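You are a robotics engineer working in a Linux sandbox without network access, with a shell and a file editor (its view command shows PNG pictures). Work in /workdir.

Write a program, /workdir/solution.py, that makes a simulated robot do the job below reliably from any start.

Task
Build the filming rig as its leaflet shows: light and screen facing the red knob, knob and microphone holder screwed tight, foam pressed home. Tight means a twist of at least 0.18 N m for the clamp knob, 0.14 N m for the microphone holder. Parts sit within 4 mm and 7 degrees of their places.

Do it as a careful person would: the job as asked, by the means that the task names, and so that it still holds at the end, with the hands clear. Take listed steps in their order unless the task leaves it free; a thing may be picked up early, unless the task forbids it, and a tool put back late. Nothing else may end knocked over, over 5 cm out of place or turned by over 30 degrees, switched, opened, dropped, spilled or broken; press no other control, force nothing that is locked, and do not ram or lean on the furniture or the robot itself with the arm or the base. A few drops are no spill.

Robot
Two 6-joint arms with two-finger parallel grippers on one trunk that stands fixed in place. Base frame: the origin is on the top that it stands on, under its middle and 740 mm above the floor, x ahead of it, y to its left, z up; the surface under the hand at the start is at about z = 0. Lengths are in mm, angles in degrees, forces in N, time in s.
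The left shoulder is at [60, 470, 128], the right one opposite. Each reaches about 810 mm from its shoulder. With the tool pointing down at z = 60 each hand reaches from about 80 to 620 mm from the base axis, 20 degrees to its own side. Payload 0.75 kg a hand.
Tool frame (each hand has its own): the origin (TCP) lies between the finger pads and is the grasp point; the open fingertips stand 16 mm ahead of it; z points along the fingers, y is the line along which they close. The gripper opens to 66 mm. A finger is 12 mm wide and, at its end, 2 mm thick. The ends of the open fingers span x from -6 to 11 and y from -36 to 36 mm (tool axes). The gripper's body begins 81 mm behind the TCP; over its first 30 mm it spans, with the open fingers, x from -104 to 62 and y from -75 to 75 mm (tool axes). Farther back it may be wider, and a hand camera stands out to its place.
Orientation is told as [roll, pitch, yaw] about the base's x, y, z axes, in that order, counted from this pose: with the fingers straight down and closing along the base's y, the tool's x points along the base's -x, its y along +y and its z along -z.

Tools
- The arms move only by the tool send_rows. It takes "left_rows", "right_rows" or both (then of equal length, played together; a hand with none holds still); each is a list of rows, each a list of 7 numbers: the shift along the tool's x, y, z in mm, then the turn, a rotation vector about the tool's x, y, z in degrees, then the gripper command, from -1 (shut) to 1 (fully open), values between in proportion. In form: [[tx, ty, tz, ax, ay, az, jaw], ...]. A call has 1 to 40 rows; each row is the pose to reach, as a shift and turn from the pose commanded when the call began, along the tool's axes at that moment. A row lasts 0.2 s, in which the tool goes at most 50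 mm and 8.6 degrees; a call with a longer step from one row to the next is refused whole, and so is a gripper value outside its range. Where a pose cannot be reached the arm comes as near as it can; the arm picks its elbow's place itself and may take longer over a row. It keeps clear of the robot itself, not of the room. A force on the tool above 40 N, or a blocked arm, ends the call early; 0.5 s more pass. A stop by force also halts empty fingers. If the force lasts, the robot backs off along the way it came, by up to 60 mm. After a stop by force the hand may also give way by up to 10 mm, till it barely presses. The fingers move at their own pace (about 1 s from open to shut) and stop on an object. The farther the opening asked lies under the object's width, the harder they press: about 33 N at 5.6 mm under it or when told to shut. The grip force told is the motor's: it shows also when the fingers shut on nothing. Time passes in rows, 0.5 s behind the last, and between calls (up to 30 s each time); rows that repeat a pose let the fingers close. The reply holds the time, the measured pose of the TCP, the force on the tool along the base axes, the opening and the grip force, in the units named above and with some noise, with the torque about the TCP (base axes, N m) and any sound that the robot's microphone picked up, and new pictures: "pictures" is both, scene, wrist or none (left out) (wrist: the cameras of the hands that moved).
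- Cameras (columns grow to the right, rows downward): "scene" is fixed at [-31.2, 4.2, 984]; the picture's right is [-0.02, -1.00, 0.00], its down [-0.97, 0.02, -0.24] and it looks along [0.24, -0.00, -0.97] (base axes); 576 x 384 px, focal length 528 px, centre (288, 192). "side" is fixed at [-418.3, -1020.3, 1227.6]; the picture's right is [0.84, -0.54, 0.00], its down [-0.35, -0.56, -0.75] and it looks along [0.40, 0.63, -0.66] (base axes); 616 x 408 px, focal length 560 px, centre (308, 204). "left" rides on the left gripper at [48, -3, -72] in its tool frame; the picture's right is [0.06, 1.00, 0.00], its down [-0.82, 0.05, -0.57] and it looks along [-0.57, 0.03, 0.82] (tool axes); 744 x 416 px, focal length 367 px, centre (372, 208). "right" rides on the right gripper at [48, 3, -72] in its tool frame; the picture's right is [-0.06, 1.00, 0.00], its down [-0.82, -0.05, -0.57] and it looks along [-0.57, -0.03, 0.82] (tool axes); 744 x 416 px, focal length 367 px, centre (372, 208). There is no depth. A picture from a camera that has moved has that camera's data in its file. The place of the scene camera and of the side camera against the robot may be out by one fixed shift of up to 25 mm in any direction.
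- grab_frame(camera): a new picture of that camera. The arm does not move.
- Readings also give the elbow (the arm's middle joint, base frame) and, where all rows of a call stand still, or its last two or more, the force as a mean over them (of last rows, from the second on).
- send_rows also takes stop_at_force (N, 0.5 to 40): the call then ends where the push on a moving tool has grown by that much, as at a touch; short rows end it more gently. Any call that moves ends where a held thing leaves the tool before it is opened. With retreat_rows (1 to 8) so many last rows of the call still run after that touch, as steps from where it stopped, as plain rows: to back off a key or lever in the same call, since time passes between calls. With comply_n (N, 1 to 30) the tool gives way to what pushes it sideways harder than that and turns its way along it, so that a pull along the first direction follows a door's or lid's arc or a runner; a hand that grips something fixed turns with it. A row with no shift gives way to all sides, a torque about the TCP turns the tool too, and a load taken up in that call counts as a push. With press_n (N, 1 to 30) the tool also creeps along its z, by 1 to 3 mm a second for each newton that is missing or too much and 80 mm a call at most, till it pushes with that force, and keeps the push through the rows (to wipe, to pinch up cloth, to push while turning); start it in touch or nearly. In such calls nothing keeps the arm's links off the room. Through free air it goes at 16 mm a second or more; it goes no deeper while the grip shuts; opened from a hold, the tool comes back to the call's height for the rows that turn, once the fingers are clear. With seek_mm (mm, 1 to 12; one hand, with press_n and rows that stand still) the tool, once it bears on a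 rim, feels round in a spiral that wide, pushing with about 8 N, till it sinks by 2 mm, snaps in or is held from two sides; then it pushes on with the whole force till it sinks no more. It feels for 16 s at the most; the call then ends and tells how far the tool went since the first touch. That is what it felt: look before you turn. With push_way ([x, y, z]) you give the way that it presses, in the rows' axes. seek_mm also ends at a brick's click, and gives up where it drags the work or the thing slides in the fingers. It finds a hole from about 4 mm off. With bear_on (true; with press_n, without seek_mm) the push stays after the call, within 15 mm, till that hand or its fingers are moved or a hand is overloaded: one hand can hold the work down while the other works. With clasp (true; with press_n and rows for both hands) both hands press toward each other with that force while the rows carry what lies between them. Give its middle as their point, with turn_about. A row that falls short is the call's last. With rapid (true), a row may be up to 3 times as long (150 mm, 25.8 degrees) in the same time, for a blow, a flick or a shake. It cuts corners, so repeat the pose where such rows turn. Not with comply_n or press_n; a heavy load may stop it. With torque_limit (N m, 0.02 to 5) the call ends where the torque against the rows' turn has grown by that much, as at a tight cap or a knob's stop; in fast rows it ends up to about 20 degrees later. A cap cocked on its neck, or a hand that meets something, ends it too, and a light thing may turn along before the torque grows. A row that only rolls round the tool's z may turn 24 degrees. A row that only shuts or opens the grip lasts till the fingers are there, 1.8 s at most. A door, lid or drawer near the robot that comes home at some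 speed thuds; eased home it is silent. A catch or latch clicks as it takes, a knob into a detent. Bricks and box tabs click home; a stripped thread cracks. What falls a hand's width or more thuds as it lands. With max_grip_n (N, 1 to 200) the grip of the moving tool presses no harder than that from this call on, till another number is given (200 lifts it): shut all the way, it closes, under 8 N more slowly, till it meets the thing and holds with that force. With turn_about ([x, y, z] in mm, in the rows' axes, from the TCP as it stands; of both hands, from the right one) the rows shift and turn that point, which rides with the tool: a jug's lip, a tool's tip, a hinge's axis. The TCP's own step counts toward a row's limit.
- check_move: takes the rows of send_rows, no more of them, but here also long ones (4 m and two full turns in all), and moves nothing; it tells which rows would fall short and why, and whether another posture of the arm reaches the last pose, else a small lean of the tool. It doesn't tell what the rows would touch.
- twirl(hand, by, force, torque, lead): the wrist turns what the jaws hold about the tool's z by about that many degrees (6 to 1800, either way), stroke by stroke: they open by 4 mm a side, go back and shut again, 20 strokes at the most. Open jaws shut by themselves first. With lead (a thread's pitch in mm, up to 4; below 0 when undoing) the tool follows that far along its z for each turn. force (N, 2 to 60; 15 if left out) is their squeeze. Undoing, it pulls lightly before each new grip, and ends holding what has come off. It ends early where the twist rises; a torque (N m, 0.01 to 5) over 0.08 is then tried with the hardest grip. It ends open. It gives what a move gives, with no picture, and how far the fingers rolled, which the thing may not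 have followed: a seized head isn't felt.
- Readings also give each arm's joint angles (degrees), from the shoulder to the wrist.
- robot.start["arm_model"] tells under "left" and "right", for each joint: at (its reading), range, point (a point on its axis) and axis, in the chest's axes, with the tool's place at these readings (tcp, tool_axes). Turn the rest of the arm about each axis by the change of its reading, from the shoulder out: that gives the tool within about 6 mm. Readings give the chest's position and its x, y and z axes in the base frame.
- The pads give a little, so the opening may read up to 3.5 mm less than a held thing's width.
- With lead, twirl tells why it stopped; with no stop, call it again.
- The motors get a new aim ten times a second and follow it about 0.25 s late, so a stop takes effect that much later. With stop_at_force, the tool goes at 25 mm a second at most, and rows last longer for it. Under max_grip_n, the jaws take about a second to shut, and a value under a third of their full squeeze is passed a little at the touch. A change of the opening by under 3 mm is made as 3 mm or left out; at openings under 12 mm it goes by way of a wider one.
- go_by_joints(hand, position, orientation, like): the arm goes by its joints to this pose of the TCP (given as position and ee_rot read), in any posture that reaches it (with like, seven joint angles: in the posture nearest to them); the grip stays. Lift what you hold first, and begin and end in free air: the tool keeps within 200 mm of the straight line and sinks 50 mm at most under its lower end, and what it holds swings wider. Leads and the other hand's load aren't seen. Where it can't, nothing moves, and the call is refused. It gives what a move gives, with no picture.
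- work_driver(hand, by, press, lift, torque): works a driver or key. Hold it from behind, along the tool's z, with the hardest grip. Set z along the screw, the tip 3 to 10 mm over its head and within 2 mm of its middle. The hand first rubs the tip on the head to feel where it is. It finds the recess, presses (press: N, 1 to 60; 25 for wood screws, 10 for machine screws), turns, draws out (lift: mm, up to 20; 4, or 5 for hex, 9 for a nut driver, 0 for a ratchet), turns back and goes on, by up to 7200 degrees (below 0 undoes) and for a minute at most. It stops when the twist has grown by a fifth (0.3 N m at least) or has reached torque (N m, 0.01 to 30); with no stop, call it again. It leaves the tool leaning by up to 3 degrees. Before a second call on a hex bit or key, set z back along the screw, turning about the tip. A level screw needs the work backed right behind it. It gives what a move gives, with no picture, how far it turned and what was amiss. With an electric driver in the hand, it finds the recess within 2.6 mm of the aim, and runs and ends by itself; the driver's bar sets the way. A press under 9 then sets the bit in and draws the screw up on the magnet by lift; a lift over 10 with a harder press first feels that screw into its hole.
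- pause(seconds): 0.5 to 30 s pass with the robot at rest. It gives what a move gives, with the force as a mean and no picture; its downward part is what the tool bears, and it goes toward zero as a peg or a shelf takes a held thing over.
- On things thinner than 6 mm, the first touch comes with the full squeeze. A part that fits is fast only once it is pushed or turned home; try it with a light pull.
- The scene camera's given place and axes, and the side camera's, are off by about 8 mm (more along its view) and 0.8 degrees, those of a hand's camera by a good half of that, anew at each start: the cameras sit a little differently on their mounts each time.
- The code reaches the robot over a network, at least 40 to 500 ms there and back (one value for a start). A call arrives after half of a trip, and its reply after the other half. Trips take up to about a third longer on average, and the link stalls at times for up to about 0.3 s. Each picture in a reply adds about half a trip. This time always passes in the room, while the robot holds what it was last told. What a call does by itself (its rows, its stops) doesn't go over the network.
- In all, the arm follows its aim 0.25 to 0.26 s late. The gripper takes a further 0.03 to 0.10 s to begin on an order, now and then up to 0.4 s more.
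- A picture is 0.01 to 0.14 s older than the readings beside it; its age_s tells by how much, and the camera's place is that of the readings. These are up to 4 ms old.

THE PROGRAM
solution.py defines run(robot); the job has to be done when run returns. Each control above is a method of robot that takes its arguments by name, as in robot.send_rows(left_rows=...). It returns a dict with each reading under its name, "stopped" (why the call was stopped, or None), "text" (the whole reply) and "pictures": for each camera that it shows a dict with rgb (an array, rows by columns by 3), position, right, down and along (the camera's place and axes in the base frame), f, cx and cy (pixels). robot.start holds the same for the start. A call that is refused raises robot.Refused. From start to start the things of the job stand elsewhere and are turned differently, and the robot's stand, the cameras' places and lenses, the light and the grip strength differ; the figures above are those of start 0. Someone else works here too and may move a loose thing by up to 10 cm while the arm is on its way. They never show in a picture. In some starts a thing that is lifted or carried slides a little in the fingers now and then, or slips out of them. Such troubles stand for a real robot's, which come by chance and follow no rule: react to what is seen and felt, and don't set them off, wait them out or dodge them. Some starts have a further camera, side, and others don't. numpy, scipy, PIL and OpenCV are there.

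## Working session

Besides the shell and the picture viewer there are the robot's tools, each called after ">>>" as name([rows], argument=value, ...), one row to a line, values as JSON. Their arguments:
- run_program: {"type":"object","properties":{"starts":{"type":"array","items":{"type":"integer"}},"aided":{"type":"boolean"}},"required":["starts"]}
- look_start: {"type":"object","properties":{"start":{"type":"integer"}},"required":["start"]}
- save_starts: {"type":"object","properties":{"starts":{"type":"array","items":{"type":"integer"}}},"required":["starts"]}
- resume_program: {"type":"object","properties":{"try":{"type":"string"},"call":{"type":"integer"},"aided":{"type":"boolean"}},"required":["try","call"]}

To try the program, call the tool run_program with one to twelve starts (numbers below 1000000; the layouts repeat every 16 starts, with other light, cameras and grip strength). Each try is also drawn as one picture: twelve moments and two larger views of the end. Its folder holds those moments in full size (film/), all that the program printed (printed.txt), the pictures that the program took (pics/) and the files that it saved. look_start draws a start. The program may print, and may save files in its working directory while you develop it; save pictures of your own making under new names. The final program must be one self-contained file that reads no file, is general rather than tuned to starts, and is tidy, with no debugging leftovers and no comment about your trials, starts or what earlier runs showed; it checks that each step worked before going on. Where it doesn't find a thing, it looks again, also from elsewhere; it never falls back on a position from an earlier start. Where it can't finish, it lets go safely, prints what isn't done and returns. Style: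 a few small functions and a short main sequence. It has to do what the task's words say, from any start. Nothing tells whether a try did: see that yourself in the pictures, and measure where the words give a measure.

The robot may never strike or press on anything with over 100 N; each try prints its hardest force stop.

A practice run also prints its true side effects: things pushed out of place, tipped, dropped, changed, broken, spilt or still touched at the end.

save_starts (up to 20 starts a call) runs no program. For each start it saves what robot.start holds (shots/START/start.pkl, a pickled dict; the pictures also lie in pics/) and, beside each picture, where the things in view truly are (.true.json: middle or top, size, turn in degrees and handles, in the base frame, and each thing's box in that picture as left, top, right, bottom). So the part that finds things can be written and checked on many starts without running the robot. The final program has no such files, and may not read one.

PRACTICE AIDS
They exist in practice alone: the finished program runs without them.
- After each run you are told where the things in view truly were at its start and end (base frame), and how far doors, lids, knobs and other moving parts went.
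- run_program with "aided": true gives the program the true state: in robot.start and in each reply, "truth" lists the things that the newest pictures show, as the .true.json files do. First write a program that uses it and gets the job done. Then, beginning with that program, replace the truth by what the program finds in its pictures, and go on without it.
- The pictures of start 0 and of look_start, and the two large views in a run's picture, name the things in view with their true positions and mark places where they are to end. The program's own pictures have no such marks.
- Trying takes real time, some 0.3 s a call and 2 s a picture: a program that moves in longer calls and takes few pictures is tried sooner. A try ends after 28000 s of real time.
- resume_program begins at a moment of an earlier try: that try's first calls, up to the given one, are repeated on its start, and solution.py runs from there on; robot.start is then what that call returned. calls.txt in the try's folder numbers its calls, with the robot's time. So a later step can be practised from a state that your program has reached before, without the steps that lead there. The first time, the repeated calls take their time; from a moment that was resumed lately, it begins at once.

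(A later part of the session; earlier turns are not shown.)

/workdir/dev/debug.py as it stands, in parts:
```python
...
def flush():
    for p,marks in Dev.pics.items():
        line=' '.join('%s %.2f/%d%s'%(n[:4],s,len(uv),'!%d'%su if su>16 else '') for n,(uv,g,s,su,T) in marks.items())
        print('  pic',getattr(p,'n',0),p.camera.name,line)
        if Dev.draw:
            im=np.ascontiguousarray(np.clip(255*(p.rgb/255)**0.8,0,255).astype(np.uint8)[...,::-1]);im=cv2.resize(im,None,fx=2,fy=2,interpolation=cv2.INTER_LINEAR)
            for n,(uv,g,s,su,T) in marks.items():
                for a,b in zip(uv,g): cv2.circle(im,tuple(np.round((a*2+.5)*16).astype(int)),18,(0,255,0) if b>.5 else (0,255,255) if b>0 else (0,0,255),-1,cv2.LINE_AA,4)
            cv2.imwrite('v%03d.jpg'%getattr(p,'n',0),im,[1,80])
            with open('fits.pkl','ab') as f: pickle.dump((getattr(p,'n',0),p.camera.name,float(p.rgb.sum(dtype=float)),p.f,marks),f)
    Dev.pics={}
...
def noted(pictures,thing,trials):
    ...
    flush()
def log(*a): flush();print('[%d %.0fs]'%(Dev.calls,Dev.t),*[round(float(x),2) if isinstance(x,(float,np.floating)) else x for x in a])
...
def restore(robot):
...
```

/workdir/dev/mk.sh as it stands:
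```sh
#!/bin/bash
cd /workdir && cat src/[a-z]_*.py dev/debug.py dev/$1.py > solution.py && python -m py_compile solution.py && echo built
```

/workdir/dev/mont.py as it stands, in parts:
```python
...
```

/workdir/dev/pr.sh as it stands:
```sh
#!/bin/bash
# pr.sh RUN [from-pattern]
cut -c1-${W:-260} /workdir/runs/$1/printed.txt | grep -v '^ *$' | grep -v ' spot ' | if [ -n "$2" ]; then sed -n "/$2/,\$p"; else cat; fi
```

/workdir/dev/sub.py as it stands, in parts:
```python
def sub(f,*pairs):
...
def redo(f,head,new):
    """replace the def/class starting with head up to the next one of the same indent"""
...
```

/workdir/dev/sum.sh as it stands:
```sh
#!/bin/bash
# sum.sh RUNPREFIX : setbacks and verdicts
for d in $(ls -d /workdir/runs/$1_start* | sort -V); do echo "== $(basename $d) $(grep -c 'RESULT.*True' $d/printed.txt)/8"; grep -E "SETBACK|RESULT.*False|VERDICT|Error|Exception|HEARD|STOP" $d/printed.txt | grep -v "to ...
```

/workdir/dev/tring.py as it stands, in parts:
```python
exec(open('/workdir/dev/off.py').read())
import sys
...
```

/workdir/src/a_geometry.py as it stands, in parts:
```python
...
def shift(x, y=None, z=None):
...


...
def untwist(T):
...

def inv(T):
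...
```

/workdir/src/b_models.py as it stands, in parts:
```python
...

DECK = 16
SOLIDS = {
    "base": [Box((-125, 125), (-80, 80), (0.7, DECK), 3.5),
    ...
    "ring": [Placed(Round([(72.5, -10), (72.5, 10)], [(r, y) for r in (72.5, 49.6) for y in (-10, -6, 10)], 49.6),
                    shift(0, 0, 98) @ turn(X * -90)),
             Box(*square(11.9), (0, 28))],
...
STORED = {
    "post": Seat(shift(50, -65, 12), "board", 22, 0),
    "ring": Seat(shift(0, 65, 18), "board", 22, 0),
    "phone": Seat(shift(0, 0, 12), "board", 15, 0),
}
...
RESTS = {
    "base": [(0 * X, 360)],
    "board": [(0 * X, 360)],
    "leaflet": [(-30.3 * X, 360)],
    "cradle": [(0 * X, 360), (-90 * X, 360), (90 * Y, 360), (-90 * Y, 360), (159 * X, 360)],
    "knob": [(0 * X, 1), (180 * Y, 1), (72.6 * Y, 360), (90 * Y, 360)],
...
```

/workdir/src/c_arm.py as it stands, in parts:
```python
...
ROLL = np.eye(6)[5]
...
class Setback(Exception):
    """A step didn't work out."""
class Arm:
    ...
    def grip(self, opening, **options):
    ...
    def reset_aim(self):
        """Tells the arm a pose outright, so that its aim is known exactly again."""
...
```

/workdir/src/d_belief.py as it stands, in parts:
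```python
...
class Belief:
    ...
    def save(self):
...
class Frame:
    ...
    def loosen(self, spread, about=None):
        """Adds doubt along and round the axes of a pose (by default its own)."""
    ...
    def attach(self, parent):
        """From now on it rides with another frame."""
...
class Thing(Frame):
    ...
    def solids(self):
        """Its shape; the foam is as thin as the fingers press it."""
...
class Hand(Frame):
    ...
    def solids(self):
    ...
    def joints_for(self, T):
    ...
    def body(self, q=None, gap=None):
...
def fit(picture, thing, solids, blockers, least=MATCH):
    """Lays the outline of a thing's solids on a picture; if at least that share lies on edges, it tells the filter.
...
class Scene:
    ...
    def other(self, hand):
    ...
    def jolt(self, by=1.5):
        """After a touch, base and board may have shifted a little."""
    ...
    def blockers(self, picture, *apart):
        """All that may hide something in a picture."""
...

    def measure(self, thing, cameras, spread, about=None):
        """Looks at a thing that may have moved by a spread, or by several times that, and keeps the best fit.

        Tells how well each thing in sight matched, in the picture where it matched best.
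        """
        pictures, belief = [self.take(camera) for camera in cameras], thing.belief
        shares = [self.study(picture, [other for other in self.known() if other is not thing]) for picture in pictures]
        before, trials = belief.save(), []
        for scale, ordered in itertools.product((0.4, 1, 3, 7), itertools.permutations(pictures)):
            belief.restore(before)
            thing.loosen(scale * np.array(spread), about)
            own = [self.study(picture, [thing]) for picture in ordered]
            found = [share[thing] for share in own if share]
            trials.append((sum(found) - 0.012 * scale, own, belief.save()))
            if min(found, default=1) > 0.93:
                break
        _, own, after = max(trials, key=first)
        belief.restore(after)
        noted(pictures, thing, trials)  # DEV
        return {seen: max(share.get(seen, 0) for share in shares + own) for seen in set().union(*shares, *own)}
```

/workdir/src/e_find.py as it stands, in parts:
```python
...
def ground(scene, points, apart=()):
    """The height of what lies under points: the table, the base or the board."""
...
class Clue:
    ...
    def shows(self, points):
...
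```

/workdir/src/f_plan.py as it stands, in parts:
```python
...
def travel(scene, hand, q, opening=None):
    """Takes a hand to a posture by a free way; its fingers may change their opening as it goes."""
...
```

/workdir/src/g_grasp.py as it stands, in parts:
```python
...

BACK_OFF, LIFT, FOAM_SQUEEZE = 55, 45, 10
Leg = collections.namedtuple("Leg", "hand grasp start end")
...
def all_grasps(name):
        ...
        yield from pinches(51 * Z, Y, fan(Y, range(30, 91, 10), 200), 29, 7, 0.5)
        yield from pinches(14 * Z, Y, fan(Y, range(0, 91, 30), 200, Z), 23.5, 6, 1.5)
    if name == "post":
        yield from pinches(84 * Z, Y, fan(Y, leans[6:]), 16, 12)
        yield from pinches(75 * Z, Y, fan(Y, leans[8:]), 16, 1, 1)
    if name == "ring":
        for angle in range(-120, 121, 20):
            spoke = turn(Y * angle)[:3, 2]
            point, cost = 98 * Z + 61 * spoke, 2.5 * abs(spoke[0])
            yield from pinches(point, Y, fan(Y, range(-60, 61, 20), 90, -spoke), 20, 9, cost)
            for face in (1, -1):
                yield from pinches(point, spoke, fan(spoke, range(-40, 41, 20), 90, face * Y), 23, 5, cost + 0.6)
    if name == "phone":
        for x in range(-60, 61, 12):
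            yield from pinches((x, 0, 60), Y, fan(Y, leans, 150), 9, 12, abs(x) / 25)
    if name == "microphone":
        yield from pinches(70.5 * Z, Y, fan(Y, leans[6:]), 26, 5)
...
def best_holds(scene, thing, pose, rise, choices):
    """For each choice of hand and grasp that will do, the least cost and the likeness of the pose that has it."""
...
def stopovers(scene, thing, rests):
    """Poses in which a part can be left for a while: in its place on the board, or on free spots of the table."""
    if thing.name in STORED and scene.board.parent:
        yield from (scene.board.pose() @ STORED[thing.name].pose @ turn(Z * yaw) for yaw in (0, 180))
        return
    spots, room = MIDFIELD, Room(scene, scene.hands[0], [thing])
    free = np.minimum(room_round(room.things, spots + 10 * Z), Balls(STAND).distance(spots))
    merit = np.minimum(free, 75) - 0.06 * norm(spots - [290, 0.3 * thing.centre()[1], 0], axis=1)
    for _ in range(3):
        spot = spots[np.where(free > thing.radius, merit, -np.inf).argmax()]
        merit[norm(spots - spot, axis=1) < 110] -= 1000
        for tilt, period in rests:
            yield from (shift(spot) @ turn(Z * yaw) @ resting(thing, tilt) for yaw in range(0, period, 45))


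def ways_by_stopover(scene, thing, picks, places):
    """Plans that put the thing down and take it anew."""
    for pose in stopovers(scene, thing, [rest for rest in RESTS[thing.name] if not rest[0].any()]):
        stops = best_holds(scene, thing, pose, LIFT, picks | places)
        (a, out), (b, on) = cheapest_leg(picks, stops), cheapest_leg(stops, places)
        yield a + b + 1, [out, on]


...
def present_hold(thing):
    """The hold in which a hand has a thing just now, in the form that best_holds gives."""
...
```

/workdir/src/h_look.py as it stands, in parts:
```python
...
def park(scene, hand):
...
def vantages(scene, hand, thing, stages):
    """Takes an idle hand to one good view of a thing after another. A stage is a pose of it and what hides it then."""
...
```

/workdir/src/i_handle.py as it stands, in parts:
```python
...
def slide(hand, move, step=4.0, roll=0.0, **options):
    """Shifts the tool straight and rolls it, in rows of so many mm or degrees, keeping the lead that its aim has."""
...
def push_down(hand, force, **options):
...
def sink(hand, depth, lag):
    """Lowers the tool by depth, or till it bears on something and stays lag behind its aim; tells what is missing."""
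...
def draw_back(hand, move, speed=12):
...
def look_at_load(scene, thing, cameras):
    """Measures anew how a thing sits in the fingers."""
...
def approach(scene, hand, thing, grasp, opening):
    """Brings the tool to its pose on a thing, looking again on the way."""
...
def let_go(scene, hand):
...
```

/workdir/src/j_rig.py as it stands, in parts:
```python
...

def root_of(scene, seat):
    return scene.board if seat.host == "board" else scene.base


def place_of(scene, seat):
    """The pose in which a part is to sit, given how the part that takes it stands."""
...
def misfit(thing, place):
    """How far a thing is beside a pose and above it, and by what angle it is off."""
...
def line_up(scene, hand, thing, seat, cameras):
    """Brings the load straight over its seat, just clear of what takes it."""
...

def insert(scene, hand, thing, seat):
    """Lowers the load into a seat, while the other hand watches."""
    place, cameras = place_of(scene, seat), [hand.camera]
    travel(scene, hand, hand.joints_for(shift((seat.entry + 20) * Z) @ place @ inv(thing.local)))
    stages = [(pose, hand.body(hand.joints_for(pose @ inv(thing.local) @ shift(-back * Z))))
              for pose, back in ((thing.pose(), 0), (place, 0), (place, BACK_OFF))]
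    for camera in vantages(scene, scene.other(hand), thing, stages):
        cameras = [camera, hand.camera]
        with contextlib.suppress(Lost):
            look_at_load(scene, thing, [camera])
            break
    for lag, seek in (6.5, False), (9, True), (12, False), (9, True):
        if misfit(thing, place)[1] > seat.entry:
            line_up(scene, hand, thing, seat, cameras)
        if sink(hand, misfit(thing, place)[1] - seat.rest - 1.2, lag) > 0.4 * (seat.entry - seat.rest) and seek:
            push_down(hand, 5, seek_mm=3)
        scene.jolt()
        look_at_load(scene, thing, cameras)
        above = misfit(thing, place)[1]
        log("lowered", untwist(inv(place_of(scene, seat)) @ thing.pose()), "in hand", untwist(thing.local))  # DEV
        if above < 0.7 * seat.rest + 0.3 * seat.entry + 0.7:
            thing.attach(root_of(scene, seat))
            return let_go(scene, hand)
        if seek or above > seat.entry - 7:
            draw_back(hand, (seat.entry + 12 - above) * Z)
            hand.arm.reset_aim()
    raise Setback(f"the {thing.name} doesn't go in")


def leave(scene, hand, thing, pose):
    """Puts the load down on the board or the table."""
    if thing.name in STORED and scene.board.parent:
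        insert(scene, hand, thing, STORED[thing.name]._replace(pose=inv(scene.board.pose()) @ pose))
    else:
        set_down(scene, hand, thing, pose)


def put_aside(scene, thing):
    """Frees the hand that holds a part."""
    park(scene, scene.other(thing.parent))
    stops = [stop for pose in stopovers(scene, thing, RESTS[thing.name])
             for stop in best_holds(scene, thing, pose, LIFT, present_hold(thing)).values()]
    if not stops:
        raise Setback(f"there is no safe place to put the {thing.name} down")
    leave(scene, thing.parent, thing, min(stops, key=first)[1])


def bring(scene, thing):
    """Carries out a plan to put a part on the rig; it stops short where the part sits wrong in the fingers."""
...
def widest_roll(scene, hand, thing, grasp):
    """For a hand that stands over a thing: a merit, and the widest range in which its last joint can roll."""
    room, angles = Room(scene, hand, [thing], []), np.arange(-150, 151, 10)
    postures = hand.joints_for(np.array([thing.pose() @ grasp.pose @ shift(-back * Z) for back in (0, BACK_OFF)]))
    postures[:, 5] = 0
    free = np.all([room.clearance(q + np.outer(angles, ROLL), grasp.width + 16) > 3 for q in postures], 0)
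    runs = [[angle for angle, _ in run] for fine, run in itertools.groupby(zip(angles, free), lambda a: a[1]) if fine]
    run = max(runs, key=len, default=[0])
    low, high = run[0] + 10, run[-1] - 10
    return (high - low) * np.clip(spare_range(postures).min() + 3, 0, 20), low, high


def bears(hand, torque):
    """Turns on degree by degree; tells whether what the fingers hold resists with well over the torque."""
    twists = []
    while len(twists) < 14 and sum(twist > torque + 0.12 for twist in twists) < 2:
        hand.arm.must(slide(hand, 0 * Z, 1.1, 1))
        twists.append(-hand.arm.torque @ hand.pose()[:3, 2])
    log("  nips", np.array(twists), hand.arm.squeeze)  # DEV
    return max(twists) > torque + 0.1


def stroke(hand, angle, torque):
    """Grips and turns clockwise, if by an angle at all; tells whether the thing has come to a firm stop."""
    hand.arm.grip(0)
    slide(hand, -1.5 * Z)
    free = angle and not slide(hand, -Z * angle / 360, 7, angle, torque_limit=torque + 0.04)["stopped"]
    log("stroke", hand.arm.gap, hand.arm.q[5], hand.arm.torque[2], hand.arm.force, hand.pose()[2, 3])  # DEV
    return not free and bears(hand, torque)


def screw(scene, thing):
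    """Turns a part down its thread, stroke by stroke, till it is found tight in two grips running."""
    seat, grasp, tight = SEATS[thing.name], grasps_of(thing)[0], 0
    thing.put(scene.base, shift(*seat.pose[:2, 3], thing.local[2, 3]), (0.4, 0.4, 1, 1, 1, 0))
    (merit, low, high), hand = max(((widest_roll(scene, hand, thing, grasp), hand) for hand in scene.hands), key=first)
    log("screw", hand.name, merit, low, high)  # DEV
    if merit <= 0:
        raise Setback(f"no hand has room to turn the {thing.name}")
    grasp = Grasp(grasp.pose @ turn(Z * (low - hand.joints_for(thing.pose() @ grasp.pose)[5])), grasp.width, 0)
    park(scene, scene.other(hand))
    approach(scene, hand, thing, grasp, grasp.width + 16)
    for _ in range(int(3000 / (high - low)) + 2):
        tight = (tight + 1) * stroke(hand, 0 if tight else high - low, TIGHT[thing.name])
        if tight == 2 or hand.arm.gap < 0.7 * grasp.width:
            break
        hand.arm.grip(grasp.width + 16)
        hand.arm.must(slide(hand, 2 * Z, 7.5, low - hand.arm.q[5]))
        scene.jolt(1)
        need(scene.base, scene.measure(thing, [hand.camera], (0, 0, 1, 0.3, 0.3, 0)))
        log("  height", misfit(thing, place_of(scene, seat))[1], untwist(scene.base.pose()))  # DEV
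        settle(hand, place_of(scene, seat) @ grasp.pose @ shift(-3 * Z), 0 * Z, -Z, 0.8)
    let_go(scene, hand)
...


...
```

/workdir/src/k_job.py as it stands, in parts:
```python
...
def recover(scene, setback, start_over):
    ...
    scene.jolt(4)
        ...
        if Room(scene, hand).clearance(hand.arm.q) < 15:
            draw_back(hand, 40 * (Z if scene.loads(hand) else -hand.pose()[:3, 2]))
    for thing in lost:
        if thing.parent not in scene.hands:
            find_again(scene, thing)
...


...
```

```bash
cd /workdir && python - <<'EOF'
import sys;sys.path.insert(0,'/workdir/dev')
from sub import *
sub('d','''        belief.restore(after)
        noted(pictures, thing, trials)  # DEV
''','''        belief.restore(after)
        noted(pictures, thing, trials)  # DEV
        for picture in pictures:
            if thing.name == "ring" and thing.parent is self.other(picture.camera.parent):
                self.study_socket(picture, thing)
''','''    def measure(self, thing,''','''    def study_socket(self, picture, ring):
        """The ring may turn about its own axis in the fingers, which nothing but its socket shows."""
        before = ring.belief.save()
        was = ring.pose()  # DEV
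        ring.loosen((0, 0, 0, 0, 3, 0), ring.pose() @ shift(HUB))
        if (fit(picture, ring, ring.solids[1:], self.blockers(picture)) or 0) < 0.72:
            ring.belief.restore(before)
        log("  socket", untwist(inv(was) @ ring.pose())[4])  # DEV

    def measure(self, thing,''')
sub('b','DECK = 16\n','DECK, HUB = 16, 98 * Z\n','shift(0, 0, 98) @','shift(HUB) @')
sub('g','98 * Z + 61 * spoke','HUB + 61 * spoke','55, 45, 10','55, 45, 16',
'''yaw) for yaw in (0, 180))
        return
''','''yaw) for yaw in (0, 180))
''','''    for pose in stopovers(scene, thing, [rest for rest in RESTS[thing.name] if not rest[0].any()]):
''','''    standing = [rest for rest in RESTS[thing.name] if not rest[0].any() and thing.name not in STORED]
    for pose in stopovers(scene, thing, standing):
''')
redo('j','def insert(','''
def watches(scene, hand, thing, place):
    """Takes the other hand to one spot after another from which it sees the load go to a place."""
    stages = [(pose, hand.body(hand.joints_for(pose @ inv(thing.local) @ shift(-back * Z))))
              for pose, back in ((thing.pose(), 0), (place, 0), (place, BACK_OFF))]
    for camera in vantages(scene, scene.other(hand), thing, stages):
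        with contextlib.suppress(Lost):
            yield look_at_load(scene, thing, [camera])


def insert(scene, hand, thing, seat):
    """Lowers the load into a seat, while the other hand watches."""
    place, cameras = place_of(scene, seat), [scene.other(hand).camera, hand.camera]
    travel(scene, hand, hand.joints_for(shift((seat.entry + 20) * Z) @ place @ inv(thing.local)))
    watch = watches(scene, hand, thing, place)
    for lag, seek in (6.5, False), (9, True), (12, False), (9, True):
        if not seek:
            next(watch, None)
        if misfit(thing, place)[1] > seat.entry:
            line_up(scene, hand, thing, seat, cameras)
        if sink(hand, misfit(thing, place)[1] - seat.rest - 1.2, lag) > 0.4 * (seat.entry - seat.rest) and seek:
            push_down(hand, 5, seek_mm=3)
        scene.jolt()
        look_at_load(scene, thing, cameras)
        above = misfit(thing, place)[1]
        log("lowered", untwist(inv(place_of(scene, seat)) @ thing.pose()), "in hand", untwist(thing.local))  # DEV
        if above < 0.7 * seat.rest + 0.3 * seat.entry + 0.7:
            thing.attach(root_of(scene, seat))
            return let_go(scene, hand)
        if seek or above > seat.entry - 7:
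            draw_back(hand, (seat.entry + 12 - above) * Z)
            hand.arm.reset_aim()
    raise Setback(f"the {thing.name} doesn't go in")
''')
sub('j','''    if thing.name in STORED and scene.board.parent:
        insert''','''    if thing.name in STORED and ground(scene, pose[None, :3, 3]):
        insert''')
redo('j','def put_aside(','''
def put_aside(scene, thing):
    """Frees the hand that holds a part; it goes back on the board if it can."""
    park(scene, scene.other(thing.parent))
    for rests in [], RESTS[thing.name][:1], RESTS[thing.name]:
        stops = [stop for pose in stopovers(scene, thing, rests)
                 for stop in best_holds(scene, thing, pose, LIFT, present_hold(thing)).values()]
        if stops:
            return leave(scene, thing.parent, thing, min(stops, key=first)[1])
    raise Setback(f"there is no safe place to put the {thing.name} down")
''')
sub('j','np.outer(angles, ROLL), grasp.width + 16)','np.outer(angles, ROLL), REGRIP_GAP)',
'approach(scene, hand, thing, grasp, grasp.width + 16)','approach(scene, hand, thing, grasp, REGRIP_GAP)',
'hand.arm.grip(grasp.width + 16)','hand.arm.grip(REGRIP_GAP)',
'''def root_of(''','''REGRIP_GAP, STROKE_TORQUE = 58, 0.13


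def root_of(''',
'''    free = angle and not slide(hand, -Z * angle / 360, 7, angle, torque_limit=torque + 0.04)["stopped"]
''','''    free = angle and not slide(hand, -Z * angle / 360, 7, angle, torque_limit=STROKE_TORQUE)["stopped"]
''','return max(twists) > torque + 0.1','return max(twists) > torque + 0.09','range(int(3000 / (high - low)) + 2)','range(int(4000 / (high - low)) + 2)')
sub('k','''-hand.pose()[:3, 2]))
''','''-hand.pose()[:3, 2]))
        hand.arm.reset_aim()
''')
sub('dev/debug.py',"cv2.imwrite('v%03d.jpg'%getattr(p,'n',0),im,[1,80])","cv2.imwrite('v%03d%s.jpg'%(getattr(p,'n',0),'s' if list(marks)==['ring'] and os.path.exists('v%03d.jpg'%getattr(p,'n',0)) else ''),im,[1,80])")
EOF
dev/mk.sh r1
```

```text
built
```

>>> run_program(starts=[28,7,17,18,19,20,21,22], aided=true)

```text
start 28: the program ran to its end; ended at 1273 s after 575 calls; force stops 0; side effects: none; picture: runs/037_start28/film.png
truly, at the start (base frame, mm): filming rig base middle [212.0, 21.0, 22.0], turned 79.0 degrees; square post middle [372.0, 209.0, 60.0], turned -105.0 degrees; ring light middle [511.0, 224.0, 104.0], turned -105.0 degrees; phone cradle middle [284.0, -207.0, 17.0], turned 74.0 degrees; phone middle [448.0, 241.0, 47.0], turned -105.0 degrees; microphone middle [402.0, 88.0, 45.0], turned -99.0 degrees; clamp knob middle [170.0, -260.0, 13.0], turned 158.0 degrees; microphone holder middle [386.0, -228.0, 14.0], turned -1.0 degrees; foam cover middle [123.0, -198.0, 21.0], turned -80.0 degrees; parts board middle [448.0, 241.0, 20.0], turned -105.0 degrees; leaflet middle [560.0, -131.0, 133.0], turned -86.0 degrees
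truly, at the end (base frame, mm): filming rig base middle [212.0, 21.0, 22.0], turned 78.0 degrees; square post middle [159.0, 2.0, 64.0], turned -11.0 degrees; ring light middle [159.0, 1.0, 175.0], turned 79.0 degrees; phone cradle middle [235.0, -14.0, 33.0], turned 78.0 degrees; phone middle [207.0, -8.0, 57.0], turned 79.0 degrees; microphone middle [231.0, 112.0, 101.0], turned 145.0 degrees; clamp knob middle [257.0, -18.0, 35.0], turned -112.0 degrees; microphone holder middle [230.0, 112.0, 48.0], turned -157.0 degrees; foam cover middle [231.0, 112.0, 139.0], turned 47.0 degrees; parts board middle [448.0, 241.0, 20.0], turned -105.0 degrees

start 7: the program ran to its end; ended at 1329 s after 671 calls; force stops 0; side effects: none; picture: runs/037_start7/film.png
truly, at the start (base frame, mm): filming rig base middle [234.0, -31.0, 22.0], turned 176.0 degrees; square post middle [364.0, 168.0, 60.0], turned -69.0 degrees; ring light middle [468.0, 260.0, 104.0], turned -69.0 degrees; phone cradle middle [305.0, -421.0, 17.0], turned 46.0 degrees; phone middle [407.0, 237.0, 47.0], turned -69.0 degrees; microphone middle [229.0, 204.0, 45.0], turned 3.0 degrees; clamp knob middle [108.0, -256.0, 13.0], turned 178.0 degrees; microphone holder middle [385.0, -171.0, 14.0], turned -50.0 degrees; foam cover middle [415.0, -313.0, 21.0], turned -145.0 degrees; parts board middle [407.0, 237.0, 20.0], turned -69.0 degrees; leaflet middle [601.0, -126.0, 133.0], turned -92.0 degrees
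truly, at the end (base frame, mm): filming rig base middle [234.0, -30.0, 22.0], turned 176.0 degrees; square post middle [261.0, -80.0, 64.0], turned 176.0 degrees; ring light middle [261.0, -81.0, 175.0], turned 176.0 degrees; phone cradle middle [265.0, -3.0, 33.0], turned 176.0 degrees; phone middle [266.0, -32.0, 57.0], turned 177.0 degrees; microphone middle [143.0, -24.0, 101.0], turned -106.0 degrees; clamp knob middle [267.0, 20.0, 35.0], turned -57.0 degrees; microphone holder middle [142.0, -25.0, 48.0], turned -55.0 degrees; foam cover middle [143.0, -24.0, 139.0], turned -64.0 degrees; parts board middle [398.0, 235.0, 20.0], turned -68.0 degrees; label feeder middle [260.0, 808.0, 38.0], turned -90.0 degrees

start 17: the program ran to its end; ended at 1248 s after 603 calls; force stops 0; side effects: none; picture: runs/037_start17/film.png
truly, at the start (base frame, mm): filming rig base middle [328.0, -37.0, 22.0], turned -80.0 degrees; square post middle [304.0, 176.0, 60.0], turned -90.0 degrees; ring light middle [434.0, 225.0, 104.0], turned -90.0 degrees; phone cradle middle [214.0, -368.0, 17.0], turned -113.0 degrees; phone middle [369.0, 226.0, 47.0], turned -90.0 degrees; microphone middle [211.0, 200.0, 45.0], turned -52.0 degrees; clamp knob middle [477.0, -185.0, 13.0], turned -105.0 degrees; microphone holder middle [308.0, -279.0, 14.0], turned 2.0 degrees; foam cover middle [173.0, -195.0, 21.0], turned 72.0 degrees; parts board middle [369.0, 226.0, 20.0], turned -90.0 degrees; leaflet middle [616.0, -215.0, 133.0], turned -89.0 degrees
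truly, at the end (base frame, mm): filming rig base middle [328.0, -37.0, 22.0], turned -80.0 degrees; square post middle [370.0, 1.0, 64.0], turned -170.0 degrees; ring light middle [370.0, 1.0, 175.0], turned -80.0 degrees; phone cradle middle [294.0, -12.0, 33.0], turned -80.0 degrees; phone middle [322.0, -7.0, 57.0], turned -80.0 degrees; microphone middle [344.0, -128.0, 101.0], turned -1.0 degrees; clamp knob middle [272.0, -16.0, 35.0], turned -11.0 degrees; microphone holder middle [344.0, -127.0, 48.0], turned -71.0 degrees; foam cover middle [344.0, -128.0, 139.0], turned -96.0 degrees; parts board middle [369.0, 226.0, 20.0], turned -90.0 degrees; label feeder middle [260.0, 808.0, 38.0], turned -90.0 degrees

start 18: the program ran to its end; ended at 1219 s after 561 calls; force stops 0; side effects: none; picture: runs/037_start18/film.png
truly, at the start (base frame, mm): filming rig base middle [212.0, -42.0, 22.0], turned -2.0 degrees; square post middle [261.0, 107.0, 60.0], turned -83.0 degrees; ring light middle [384.0, 172.0, 104.0], turned -83.0 degrees; phone cradle middle [439.0, -15.0, 17.0], turned -10.0 degrees; phone middle [320.0, 164.0, 47.0], turned -83.0 degrees; microphone middle [198.0, 269.0, 45.0], turned 75.0 degrees; clamp knob middle [402.0, -123.0, 13.0], turned 176.0 degrees; microphone holder middle [423.0, -282.0, 14.0], turned 118.0 degrees; foam cover middle [246.0, -198.0, 21.0], turned 3.0 degrees; parts board middle [320.0, 164.0, 20.0], turned -83.0 degrees; leaflet middle [618.0, -152.0, 133.0], turned -88.0 degrees
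truly, at the end (base frame, mm): filming rig base middle [212.0, -42.0, 22.0], turned -2.0 degrees; square post middle [184.0, 7.0, 64.0], turned -92.0 degrees; ring light middle [184.0, 6.0, 175.0], turned -2.0 degrees; phone cradle middle [182.0, -69.0, 33.0], turned -2.0 degrees; phone middle [183.0, -41.0, 57.0], turned -1.0 degrees; microphone middle [304.0, -45.0, 101.0], turned -92.0 degrees; clamp knob middle [181.0, -93.0, 35.0], turned 73.0 degrees; microphone holder middle [304.0, -45.0, 48.0], turned -65.0 degrees; foam cover middle [304.0, -45.0, 139.0], turned -73.0 degrees

start 19: the program ran to its end; ended at 1369 s after 660 calls; force stops 0; side effects: none; picture: runs/037_start19/film.png
truly, at the start (base frame, mm): filming rig base middle [375.0, -47.0, 22.0], turned 92.0 degrees; square post middle [391.0, 168.0, 60.0], turned -72.0 degrees; ring light middle [499.0, 256.0, 104.0], turned -72.0 degrees; phone cradle middle [299.0, -250.0, 17.0], turned -154.0 degrees; phone middle [437.0, 236.0, 47.0], turned -72.0 degrees; microphone middle [202.0, 245.0, 45.0], turned 104.0 degrees; clamp knob middle [109.0, -232.0, 13.0], turned 163.0 degrees; microphone holder middle [244.0, 61.0, 14.0], turned 54.0 degrees; foam cover middle [392.0, -248.0, 21.0], turned -143.0 degrees; parts board middle [437.0, 236.0, 20.0], turned -72.0 degrees; leaflet middle [628.0, -158.0, 133.0], turned -89.0 degrees
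truly, at the end (base frame, mm): filming rig base middle [375.0, -47.0, 22.0], turned 92.0 degrees; square post middle [329.0, -79.0, 64.0], turned -178.0 degrees; ring light middle [329.0, -79.0, 175.0], turned 92.0 degrees; phone cradle middle [406.0, -77.0, 33.0], turned 92.0 degrees; phone middle [378.0, -79.0, 57.0], turned 92.0 degrees; microphone middle [372.0, 45.0, 101.0], turned -58.0 degrees; clamp knob middle [428.0, -75.0, 35.0], turned -99.0 degrees; microphone holder middle [372.0, 45.0, 48.0], turned -172.0 degrees; foam cover middle [372.0, 45.0, 139.0], turned 91.0 degrees; label feeder middle [260.0, 808.0, 38.0], turned -90.0 degrees; parts board middle [436.0, 236.0, 20.0], turned -71.0 degrees

start 20: the program ran to its end; ended at 1455 s after 676 calls; force stops 0; side effects: none; picture: runs/037_start20/film.png
truly, at the start (base frame, mm): filming rig base middle [328.0, 12.0, 22.0], turned -179.0 degrees; square post middle [380.0, 169.0, 60.0], turned -88.0 degrees; ring light middle [509.0, 223.0, 104.0], turned -88.0 degrees; phone cradle middle [239.0, -199.0, 17.0], turned -128.0 degrees; phone middle [444.0, 221.0, 47.0], turned -88.0 degrees; microphone middle [223.0, 194.0, 45.0], turned 148.0 degrees; clamp knob middle [319.0, -350.0, 13.0], turned 63.0 degrees; microphone holder middle [380.0, -164.0, 14.0], turned 93.0 degrees; foam cover middle [426.0, -287.0, 21.0], turned 131.0 degrees; parts board middle [444.0, 221.0, 20.0], turned -88.0 degrees; leaflet middle [612.0, -156.0, 133.0], turned -96.0 degrees
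truly, at the end (base frame, mm): filming rig base middle [327.0, 13.0, 22.0], turned -180.0 degrees; square post middle [357.0, -35.0, 64.0], turned -180.0 degrees; ring light middle [357.0, -35.0, 175.0], turned 179.0 degrees; phone cradle middle [356.0, 41.0, 33.0], turned -180.0 degrees; phone middle [356.0, 13.0, 57.0], turned -179.0 degrees; microphone middle [235.0, 12.0, 101.0], turned 117.0 degrees; clamp knob middle [357.0, 65.0, 35.0], turned -63.0 degrees; microphone holder middle [235.0, 12.0, 48.0], turned -38.0 degrees; foam cover middle [235.0, 12.0, 139.0], turned 30.0 degrees; label feeder middle [260.0, 808.0, 38.0], turned -90.0 degrees; parts board middle [443.0, 221.0, 20.0], turned -88.0 degrees

start 21: the program ran to its end; ended at 1412 s after 586 calls; force stops 0; side effects: none; picture: runs/037_start21/film.png
truly, at the start (base frame, mm): filming rig base middle [244.0, -46.0, 22.0], turned -17.0 degrees; square post middle [395.0, 157.0, 60.0], turned -76.0 degrees; ring light middle [510.0, 236.0, 104.0], turned -76.0 degrees; phone cradle middle [335.0, -429.0, 17.0], turned 73.0 degrees; phone middle [446.0, 220.0, 47.0], turned -76.0 degrees; microphone middle [209.0, 176.0, 45.0], turned -174.0 degrees; clamp knob middle [199.0, -340.0, 13.0], turned -170.0 degrees; microphone holder middle [445.0, -130.0, 14.0], turned 45.0 degrees; foam cover middle [431.0, -383.0, 21.0], turned -78.0 degrees; parts board middle [446.0, 220.0, 20.0], turned -76.0 degrees; leaflet middle [618.0, -175.0, 133.0], turned -90.0 degrees
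truly, at the end (base frame, mm): filming rig base middle [245.0, -47.0, 22.0], turned -17.0 degrees; square post middle [230.0, 7.0, 64.0], turned -107.0 degrees; ring light middle [230.0, 7.0, 175.0], turned -17.0 degrees; phone cradle middle [208.0, -67.0, 33.0], turned -17.0 degrees; phone middle [217.0, -39.0, 57.0], turned -17.0 degrees; microphone middle [333.0, -74.0, 101.0], turned -93.0 degrees; clamp knob middle [201.0, -88.0, 35.0], turned 121.0 degrees; microphone holder middle [333.0, -74.0, 48.0], turned -56.0 degrees; foam cover middle [333.0, -74.0, 139.0], turned -172.0 degrees; label feeder middle [260.0, 808.0, 38.0], turned -90.0 degrees; parts board middle [446.0, 220.0, 20.0], turned -76.0 degrees

start 22: the program ran to its end; ended at 1355 s after 596 calls; force stops 0; side effects: none; picture: runs/037_start22/film.png
truly, at the start (base frame, mm): filming rig base middle [188.0, -101.0, 22.0], turned -64.0 degrees; square post middle [385.0, 166.0, 60.0], turned -61.0 degrees; ring light middle [475.0, 272.0, 104.0], turned -61.0 degrees; phone cradle middle [456.0, 30.0, 17.0], turned 57.0 degrees; phone middle [418.0, 241.0, 47.0], turned -61.0 degrees; microphone middle [244.0, 254.0, 45.0], turned 5.0 degrees; clamp knob middle [326.0, -414.0, 13.0], turned 54.0 degrees; microphone holder middle [392.0, -71.0, 14.0], turned 97.0 degrees; foam cover middle [196.0, -296.0, 21.0], turned 85.0 degrees; parts board middle [418.0, 241.0, 20.0], turned -61.0 degrees; leaflet middle [628.0, -160.0, 133.0], turned -87.0 degrees
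truly, at the end (base frame, mm): filming rig base middle [188.0, -101.0, 22.0], turned -64.0 degrees; square post middle [218.0, -53.0, 64.0], turned -153.0 degrees; ring light middle [218.0, -54.0, 175.0], turned -64.0 degrees; phone cradle middle [149.0, -87.0, 33.0], turned -64.0 degrees; phone middle [175.0, -77.0, 57.0], turned -64.0 degrees; clamp knob middle [129.0, -97.0, 35.0], turned 50.0 degrees; microphone holder middle [229.0, -184.0, 48.0], turned 77.0 degrees; foam cover middle [229.0, -184.0, 139.0], turned -99.0 degrees; parts board middle [418.0, 241.0, 20.0], turned -61.0 degrees; label feeder middle [260.0, 808.0, 38.0], turned -90.0 degrees
```

```bash
cd /workdir; dev/sum.sh 037
```

```text
== 037_start7 8/8
[487 1021s] STOP send_rows stopped in row 12 (left hand): it sank and bears again, or is held from two sides; the commanded pose is now t
[587 1194s] SETBACK the foam isn't where it was
[671 1329s] VERDICT crad [1. 0. 0.] t0 y0 knob [1. 0. 0.] t0 y0 hold [0. 1. 0.] t0 y0 post [0. 0. 0.] t0 y0 ring [0. 1. 1.] t0 y0 phon [-2.  0.  0.] t0 y1 micr [-1.  0.  1.] t0 y0 foam [-1.  0.  0.] t0 y0
== 037_start17 8/8
[603 1247s] VERDICT crad [-1.  0.  0.] t0 y0 knob [0. 0. 0.] t0 y0 hold [-1.  0.  0.] t0 y0 post [0. 0. 0.] t0 y0 ring [0. 0. 1.] t0 y0 phon [-1.  0.  0.] t0 y0 micr [0. 0. 1.] t0 y0 foam [0. 0. 0.] t0 y0
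== 037_start18 8/8
[561 1218s] VERDICT crad [1. 1. 0.] t0 y0 knob [1. 0. 0.] t0 y0 hold [0. 0. 0.] t0 y0 post [0. 0. 0.] t0 y0 ring [ 0. -1.  1.] t0 y0 phon [1. 0. 0.] t0 y1 micr [0. 0. 1.] t0 y0 foam [0. 0. 0.] t0 y0
== 037_start19 8/8
[660 1369s] VERDICT crad [-1. -1.  0.] t0 y0 knob [0. 0. 0.] t0 y0 hold [0. 0. 0.] t0 y0 post [ 0. -1.  0.] t0 y0 ring [ 0. -1.  1.] t0 y0 phon [-2. -1.  0.] t0 y0 micr [0. 0. 1.] t0 y0 foam [0. 0. 0.] t0 y0
== 037_start20 8/8
[380 887s] STOP send_rows stopped in row 8 (left hand): the held thing left the tool; the commanded pose is now the measured one
[380 887s] SETBACK the left hand stopped in row 8 (left hand): the held thing left the tool; the commanded pose is now the measured one
[676 1455s] VERDICT crad [1. 1. 0.] t0 y0 knob [0. 0. 0.] t0 y0 hold [0. 1. 0.] t0 y0 post [0. 0. 0.] t0 y0 ring [0. 0. 1.] t0 y-1 phon [1. 0. 0.] t0 y1 micr [0. 1. 1.] t0 y0 foam [0. 1. 0.] t0 y0
== 037_start21 8/8
[216 568s] SETBACK the holder isn't where it was
[586 1411s] VERDICT crad [ 0. -1.  0.] t0 y0 knob [0. 0. 0.] t0 y0 hold [0. 0. 0.] t0 y0 post [ 0. -1.  0.] t0 y0 ring [ 0. -1.  1.] t0 y0 phon [1. 0. 0.] t0 y0 micr [0. 0. 1.] t0 y0 foam [0. 0. 0.] t0 y0
== 037_start22 8/8
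[205 511s] SETBACK the holder isn't where it was
[431 1010s] SETBACK the phone isn't where it was
[596 1355s] VERDICT crad [0. 0. 0.] t0 y0 knob [1. 1. 0.] t0 y0 hold [1. 0. 0.] t0 y0 post [0. 0. 0.] t0 y1 ring [1. 0. 1.] t0 y0 phon [ 3. -1.  0.] t0 y0 micr [1. 0. 1.] t0 y0 foam [1. 0. 0.] t0 y0
== 037_start28 8/8
[575 1272s] VERDICT crad [1. 0. 0.] t0 y0 knob [1. 0. 0.] t0 y0 hold [1. 1. 0.] t0 y0 post [0. 0. 0.] t0 y1 ring [-1.  0.  1.] t0 y1 phon [ 1. -1.  0.] t0 y1 micr [1. 0. 1.] t0 y0 foam [1. 0. 0.] t0 y0
```

```bash
cd /workdir && f() { W=${W:-170} dev/pr.sh $1 "$2" | sed "/$3/q" | grep -v "${4:-pic \|trials\|settle\|seat\|socket}"; }; f 037_start7 "CHECKPOINT post" "RESULT phone" | grep -v "hover\|inspect\|vantage"; echo; f 037_start20 "CHECKPOINT post" "RESULT post"; echo; f 037_start22 "CHECKPOINT phone" "RESULT phone" "settle"
```

```text
[348 782s] CHECKPOINT post
[348 782s] plan post 27 37 [1.5] 1.45
[348 782s] leg left [   3.8    0.    86.6   -0.  -165.    -0. ] [262.11 -82.37  15.3 ]
[354 798s] at grasp [-0.37  0.23 -0.64 -0.11 -0.05 -0.15] [ 0.6 -1.7  4.1]
[355 799s] gripped post 15.0 16 20.4
[357 801s] lifted [ 0.55 -0.14 -0.19 -0.23  0.47  0.32] 15.0
[377 836s]   sink 32.37 25.0 17.03 [3. 4. 3. 3. 4. 4. 4. 2. 3. 2. 2.] 
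[380 837s] lowered [-0.22 -0.45 18.52  0.65  0.04 -0.13] in hand [-17.56   0.41  84.43 118.98 120.16  14.4 ]
[390 850s]   sink 17.32 25.0 17.64 [-5. -0.  2.  4.  2.  3.  2.  2.  3.  1.  5.] 
[393 851s] lowered [-0.01  0.99  2.25  2.19  0.2  -0.22] in hand [-15.7    0.42  85.32 119.72 120.89  13.08]
[397 856s] errors base [ 1. -2. -0.] crad [ 2. -1. -1.] knob [ 2. -2. -1.] hold [ 1. -1. -0.] post [ 1. -3. -0.] boar [ 3. -3.  0.] ring [ 3. -4. -1.] phon [ 3. -3. -0.] 
[397 856s] RESULT post True
[398 858s] CHECKPOINT ring
[398 858s] plan ring 120 173 [1.9] 1.9
[398 858s] leg left [  3.   -10.5  159.     0.   127.28 127.28] [262.06 -81.96  88.3 ]
[406 879s] at grasp [ 0.32 -0.93  0.65 -0.01  0.03  0.25] [-5.5  6.1  1.9]
[407 880s] gripped ring 23.8 23 20.2
[409 883s] lifted [ 0.58  0.25  0.72  0.37 -0.49 -1.  ] 23.8
[431 926s]   sink 27.49 27.5 27.49 [3. 3. 2. 3. 4. 2. 2. 2. 2. 3. 4. 4.] 
[433 926s] lowered [ 0.68 -0.87  1.29 -0.18 -0.19 -0.03] in hand [   2.26 -158.87   10.17   -0.19  126.69  127.46]
[437 932s] errors base [ 2. -4. -0.] crad [ 2. -3. -1.] knob [ 2. -4. -1.] hold [ 2. -2. -0.] post [ 2. -4. -0.] ring [ 2. -3. -1.] boar [ 3. -4.  0.] phon [ 3. -3. -0.] 
[437 932s] RESULT ring True
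[438 935s] CHECKPOINT phone
[438 935s] plan phone 122 6 [inf inf 8.5] 8.51
[438 935s] leg left [ -3.    0.   63.5 180.    0.    0. ] [409.56 234.12  12.  ]
[446 954s] at grasp [-0.29 -0.39  1.54 -0.11  0.07 -0.22] [1.3 0.  4.7]
[447 955s] gripped phone 8.5 9 19.7
[449 957s] lifted [ 1.22  0.15 -1.56  0.1  -0.58  0.29] 8.5
[467 991s]   sink 19.35 10.0 4.58 [ 2.  1.  3. 11. 16.] 
[470 993s] lowered [-0.36 -0.43 16.28 -0.06 -0.    0.27] in hand [   3.41   -0.29   61.41 -179.56    0.04    0.42]
[485 1010s]   sink 20.26 15.0 5.39 [ 3.  3.  8. 16. 18. 20. 22.] 
[487 1021s] STOP send_rows stopped in row 12 (left hand): it sank and bears again, or is held from two sides; the commanded pose is now t
[489 1021s] lowered [ 0.03  2.11  0.37 -0.55 -0.02  0.7 ] in hand [   2.02    0.04   60.56 -179.85    0.17   -2.34]
[491 1025s] leg left [ 48.35   0.    64.6  166.3    0.   -68.88] [265.98 -35.17  21.3 ]
[499 1046s] at grasp [ 3.46 -3.36  0.6   0.38  0.67 -0.74] [-6.5  2.6  2.8]
[500 1047s] gripped phone 8.5 9 20.1
[502 1050s] lifted [-2.85  0.13 -1.05 -0.13 -0.74 -0.36] 8.5
[528 1090s]   sink 32.81 35.0 33.73 [3. 2. 2. 2. 2. 2. 2. 3. 2. 2. 3. 2. 2. 3. 3.] 
[530 1090s] lowered [-2.03  0.71  0.53  0.2  -0.44  0.12] in hand [   7.09    0.13   79.96 -166.58    0.11   67.96]
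[534 1096s] errors base [ 1. -2. -0.] crad [ 2. -2. -1.] knob [ 2. -3. -0.] hold [ 1. -1. -0.] post [ 1. -3. -0.] ring [ 1. -1. -1.] phon [ 1. -2.  0.] boar [ 2. -3.  0.]
[534 1096s] RESULT phone True

[371 863s] CHECKPOINT post
[371 863s] plan post 25 39 [1.5] 1.52
[371 863s] leg left [   3.8    0.    86.6   -0.  -165.    -0. ] [359.64 -35.31  15.3 ]
[378 883s] at grasp [ 0.63 -0.27 -0.4   0.18 -0.01 -0.16] [ 1.2 -0.7  3.9]
[379 884s] gripped post 15.0 16 21.6
[380 887s] STOP send_rows stopped in row 8 (left hand): the held thing left the tool; the commanded pose is now the measured one
Setback: the left hand stopped in row 8 (left hand): the held thing left the tool; the commanded pose is now the measured one.
[380 887s] SETBACK the left hand stopped in row 8 (left hand): the held thing left the tool; the commanded pose is now the measured one
[406 956s] find post 0.57 [383.  169.3  12. ] [  0.     0.   -88.57]
[406 956s] plan post 25 39 [1.6] 1.59
[406 956s] leg left [ -0.85   0.    88.53 173.87   0.   -46.59] [359.54 -35.27  15.3 ]
[411 973s] at grasp [ 0.38 -0.1  -0.09  0.31  0.15  0.09] [ 0.1 -0.3  3.2]
[412 974s] gripped post 15.0 16 22.1
[414 976s] lifted [-0.42 -0.11  0.64 -0.76  1.28 -0.86] 15.0
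[415 982s] vantage right 63 2.48 [301.97 -92.89 119.17]
[419 992s] hover [ 2.99  1.92 41.85  0.54 -0.57 -1.35] in hand [  43.97   -0.08   78.43  110.59 -110.32  -29.62]
[425 1003s] hover [ 0.77 -0.92 31.93 -0.05 -0.1  -0.09] in hand [  45.56   -0.18   78.82  110.66 -110.14  -29.83]
[429 1009s] hover [ 0.52  0.09 34.26  0.15 -0.08 -0.29] in hand [  45.51   -0.15   78.73  110.83 -110.11  -29.73]
[443 1028s]   sink 33.06 35.0 33.16 [2. 3. 2. 3. 3. 3. 4. 4. 2. 3. 4. 4. 3. 3. 4.] 
[445 1028s] lowered [-0.41 -0.49  1.13  0.35 -0.03  0.16] in hand [  45.28   -0.02   78.78  110.88 -110.21  -29.51]
[449 1032s] inspect post [-0.1  -0.25  0.01  0.18 -0.01  0.04] [0.25 0.35 0.23 0.2  0.14 0.35]
[449 1032s] errors base [ 2.  0. -0.] crad [ 3.  1. -1.] knob [ 2.  0. -1.] hold [ 2.  1. -0.] post [ 2.  0. -1.] boar [ 3. -1.  0.] ring [ 3. -1. -1.] phon [ 3. -1. -0.]
[449 1032s] RESULT post True

[427 998s] CHECKPOINT phone
[427 998s] plan phone 121 18 [5.7 7.7 inf] 5.66
[427 998s] leg left [-62.6   0.   63.8   0.  105.    0. ] [176.37 -72.2   21.3 ]
  pic 111 left base 0.97/54 hold 0.92/50 post 0.90/25 ring 0.96/88 boar 0.80/99 phon 0.50/59
  trials 0.50 0.50 0.50 0.50
Setback: the phone isn't where it was.
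[431 1010s] SETBACK the phone isn't where it was
  pic 112 left boar 0.74/512 micr 0.92/103
  pic 113 left boar 0.80/468
  pic 114 left base 1.00/35 hold 0.98/47 ring 0.94/38 boar 0.85/424 micr 1.00/21 foam 1.00/15
  pic 115 right boar 0.87/523 micr 0.96/107
  pic 116 right boar 0.87/539 micr 0.98/112
[452 1070s]     seat phone [176.41 -72.13  21.3 ] [  9.71 -42.03   0.  ] 0.27
[452 1070s]     seat phone [418.19 244.32  12.  ] [-0.6  -0.17  0.  ] 0.75
[452 1070s] find phone 0.75 [417.59 244.15  12.  ] [  0.     0.   -61.02]
  pic 117 scene phon 1.00/31
  pic 118 side phon 1.00/26
[452 1070s] plan phone 121 19 [5.8 7.8 inf] 5.76
[452 1070s] leg left [-64.53   0.    59.15 155.88   0.    90.  ] [175.25 -74.28  21.3 ]
  pic 119 left boar 0.81/546 phon 1.00/109
  pic 120 left boar 0.72/562 phon 0.90/99
  trials 0.90 0.86 0.83 0.79
[457 1090s] at grasp [-0.16 -0.47 -0.74 -0.32  0.01  0.22] [-6.1  1.5  2.4]
[458 1091s] gripped phone 8.5 9 33.0
  pic 121 left boar 0.80/444 phon 0.91/127
  trials 0.90 0.89 0.67 0.67
[460 1093s] lifted [-0.18 -0.01 -0.48  0.56  2.33  0.14] 8.5
[462 1118s] vantage right 75 0.79 [ 127.5  -104.68  145.82]
  pic 122 right base 0.94/77 crad 0.98/248 hold 0.89/169 ring 0.95/324 boar 0.94/100 phon 1.00/184
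  pic 123 right base 0.97/74 crad 0.97/250 hold 0.87/168 ring 0.95/325 boar 0.89/99 phon 1.00/188
  pic 124 left base 0.98/115 crad 0.96/49 knob 1.00/39 post 0.75/47 ring 0.88/147 phon 0.97/117
[466 1124s] hover [ 3.36 -0.3  45.25 -0.07 -1.21  0.13] in hand [ -13.58   -1.16   89.28 -158.06    0.2   -84.4 ]
  pic 125 right base 0.98/66 crad 0.98/185 hold 0.87/168 ring 0.95/363 boar 0.96/150 phon 0.95/188
  pic 126 left base 0.99/166 crad 0.93/79 knob 0.98/77 post 0.79/57 ring 0.91/130 phon 0.97/117
[474 1139s] hover [-0.38 -0.19 34.19  0.04  0.43  0.06] in hand [ -13.72   -1.1    89.02 -157.97    0.19  -84.64]
[488 1158s]   sink 32.99 35.0 33.91 [2. 2. 2. 3. 1. 2. 1. 2. 2. 2. 2. 2. 2. 3. 2.] 
  pic 127 right base 0.99/66 crad 1.00/117 hold 0.86/168 post 0.98/22 ring 0.95/394 boar 0.95/153 phon 1.00/167
  pic 128 left base 0.99/241 crad 0.96/181 knob 0.97/132 post 0.78/62 phon 0.97/117
[490 1158s] lowered [ 0.65  0.29 -0.02 -0.07  0.28  0.12] in hand [ -14.09   -1.11   89.31 -157.88    0.23  -84.83]
  pic 129 left base 0.98/237 crad 0.90/258 knob 0.96/102 post 0.91/37 phon 0.99/105
  pic 130 right base 0.99/67 crad 1.00/121 hold 0.86/168 post 0.96/23 ring 0.96/392 boar 0.93/156 phon 1.00/169
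[494 1163s] inspect phone [ 1.41 -0.44  0.24  0.23  0.16 -0.33] [0.22 0.21 0.31 0.12 0.16 0.13]
[494 1163s] errors base [ 2.  1. -0.] crad [ 1.  1. -1.] knob [ 1.  1. -0.] hold [ 1.  2. -0.] post [ 2.  2. -1.] ring [ 2.  2. -1.] phon [ 1.  2. -0.] boar [-0.  3.  0.]
[494 1163s] RESULT phone True
```

```bash
cd /workdir && for r in runs/025_start* runs/031_start* runs/033* runs/037*; do echo $(basename $r) $(sed -n '/CHECKPOINT phone/,/RESULT phone/p' $r/printed.txt | grep "hover\|lowered" | tail -2 | sed 's/.*s\] //;s/\[ */[/' | cut -d' ' -f1,2) $(grep "inspect phone" $r/printed.txt | sed 's/.*phone \[ *//' | cut -d' ' -f1) $(grep -o "VERDICT.*" $r/printed.txt | grep -o "phon \[[^]]*\]") $(grep -o "VERDICT.*" $r/printed.txt | grep -o "knob \[[^]]*\]"); done; python dev/mont.py a 2 0.5 0 runs/037_start22/v111.jpg runs/037_start22/v127.jpg runs/037_start22/v129.jpg runs/037_start22/v130.jpg
```

```text
025_start1 hover [0.36 lowered [-0.44 -0.55 phon [-1. 0. 0.] knob [0. 0. 0.]
025_start2 hover [0.46 lowered [1.42 1.7 phon [ 1. -1. 0.] knob [0. 0. 0.]
025_start3 phon [584. 74. 235.] knob [ 0. -1. 0.]
025_start4 hover [-0.07 lowered [-0.64 -0.85 phon [ 0. -2. 0.] knob [1. 0. 0.]
031_start10 hover [-0.15 lowered [-0.51 -0.77 -0.65 phon [-1. -1. 0.] knob [0. 0. 0.]
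031_start11 hover [-0.13 lowered [0.05 -0.03 -0.23 phon [-1. 0. 0.] knob [0. 1. 0.]
031_start14 hover [-0.29 lowered [-0.55 -0.65 -0.73 phon [-1. -1. 0.] knob [0. 0. 0.]
031_start5 hover [0.23 lowered [0.26 0.18 0.48 0.23 phon [ 0. -1. 0.] knob [-1. -1. 0.]
031_start6 hover [0.44 lowered [0.32 0.1 0.64 phon [0. 0. 0.] knob [0. 1. 0.]
031_start7 hover [0.12 lowered [-0.79 -0.93 -2.96 -1.2 phon [-1. -1. 0.] knob [0. 0. 0.]
031_start8 hover [0.48 lowered [0.79 0.85 0.91 phon [2. 0. 0.] knob [0. 1. 0.]
031_start9 hover [-0.08 lowered [-0.92 -0.64 -0.09 phon [ 0. -2. 0.] knob [0. 0. 0.]
033_start28 hover [-0.3 lowered [1.25 1.33 1.22 phon [ 2. -1. 0.] knob [0. 0. 0.]
037_start17 hover [0.17 lowered [0.33 0. -0.09 phon [-1. 0. 0.] knob [0. 0. 0.]
037_start18 hover [0.1 lowered [0.06 0.35 -0.13 phon [1. 0. 0.] knob [1. 0. 0.]
037_start19 hover [-0.44 lowered [-1.12 -1.13 -1.09 phon [-2. -1. 0.] knob [0. 0. 0.]
037_start20 hover [-0.46 lowered [0.62 0.61 0.71 phon [1. 0. 0.] knob [0. 0. 0.]
037_start21 hover [0.25 lowered [1.04 0.88 1.34 1.23 phon [1. 0. 0.] knob [0. 0. 0.]
037_start22 hover [-0.38 lowered [0.65 1.41 1.38 phon [ 3. -1. 0.] knob [1. 1. 0.]
037_start28 hover [0.09 lowered [1.54 0.46 0.38 phon [ 1. -1. 0.] knob [1. 0. 0.]
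037_start7 hover [-0.09 lowered [-2.03 -1.99 -0.05 -1.84 phon [-2. 0. 0.] knob [1. 0. 0.]
```

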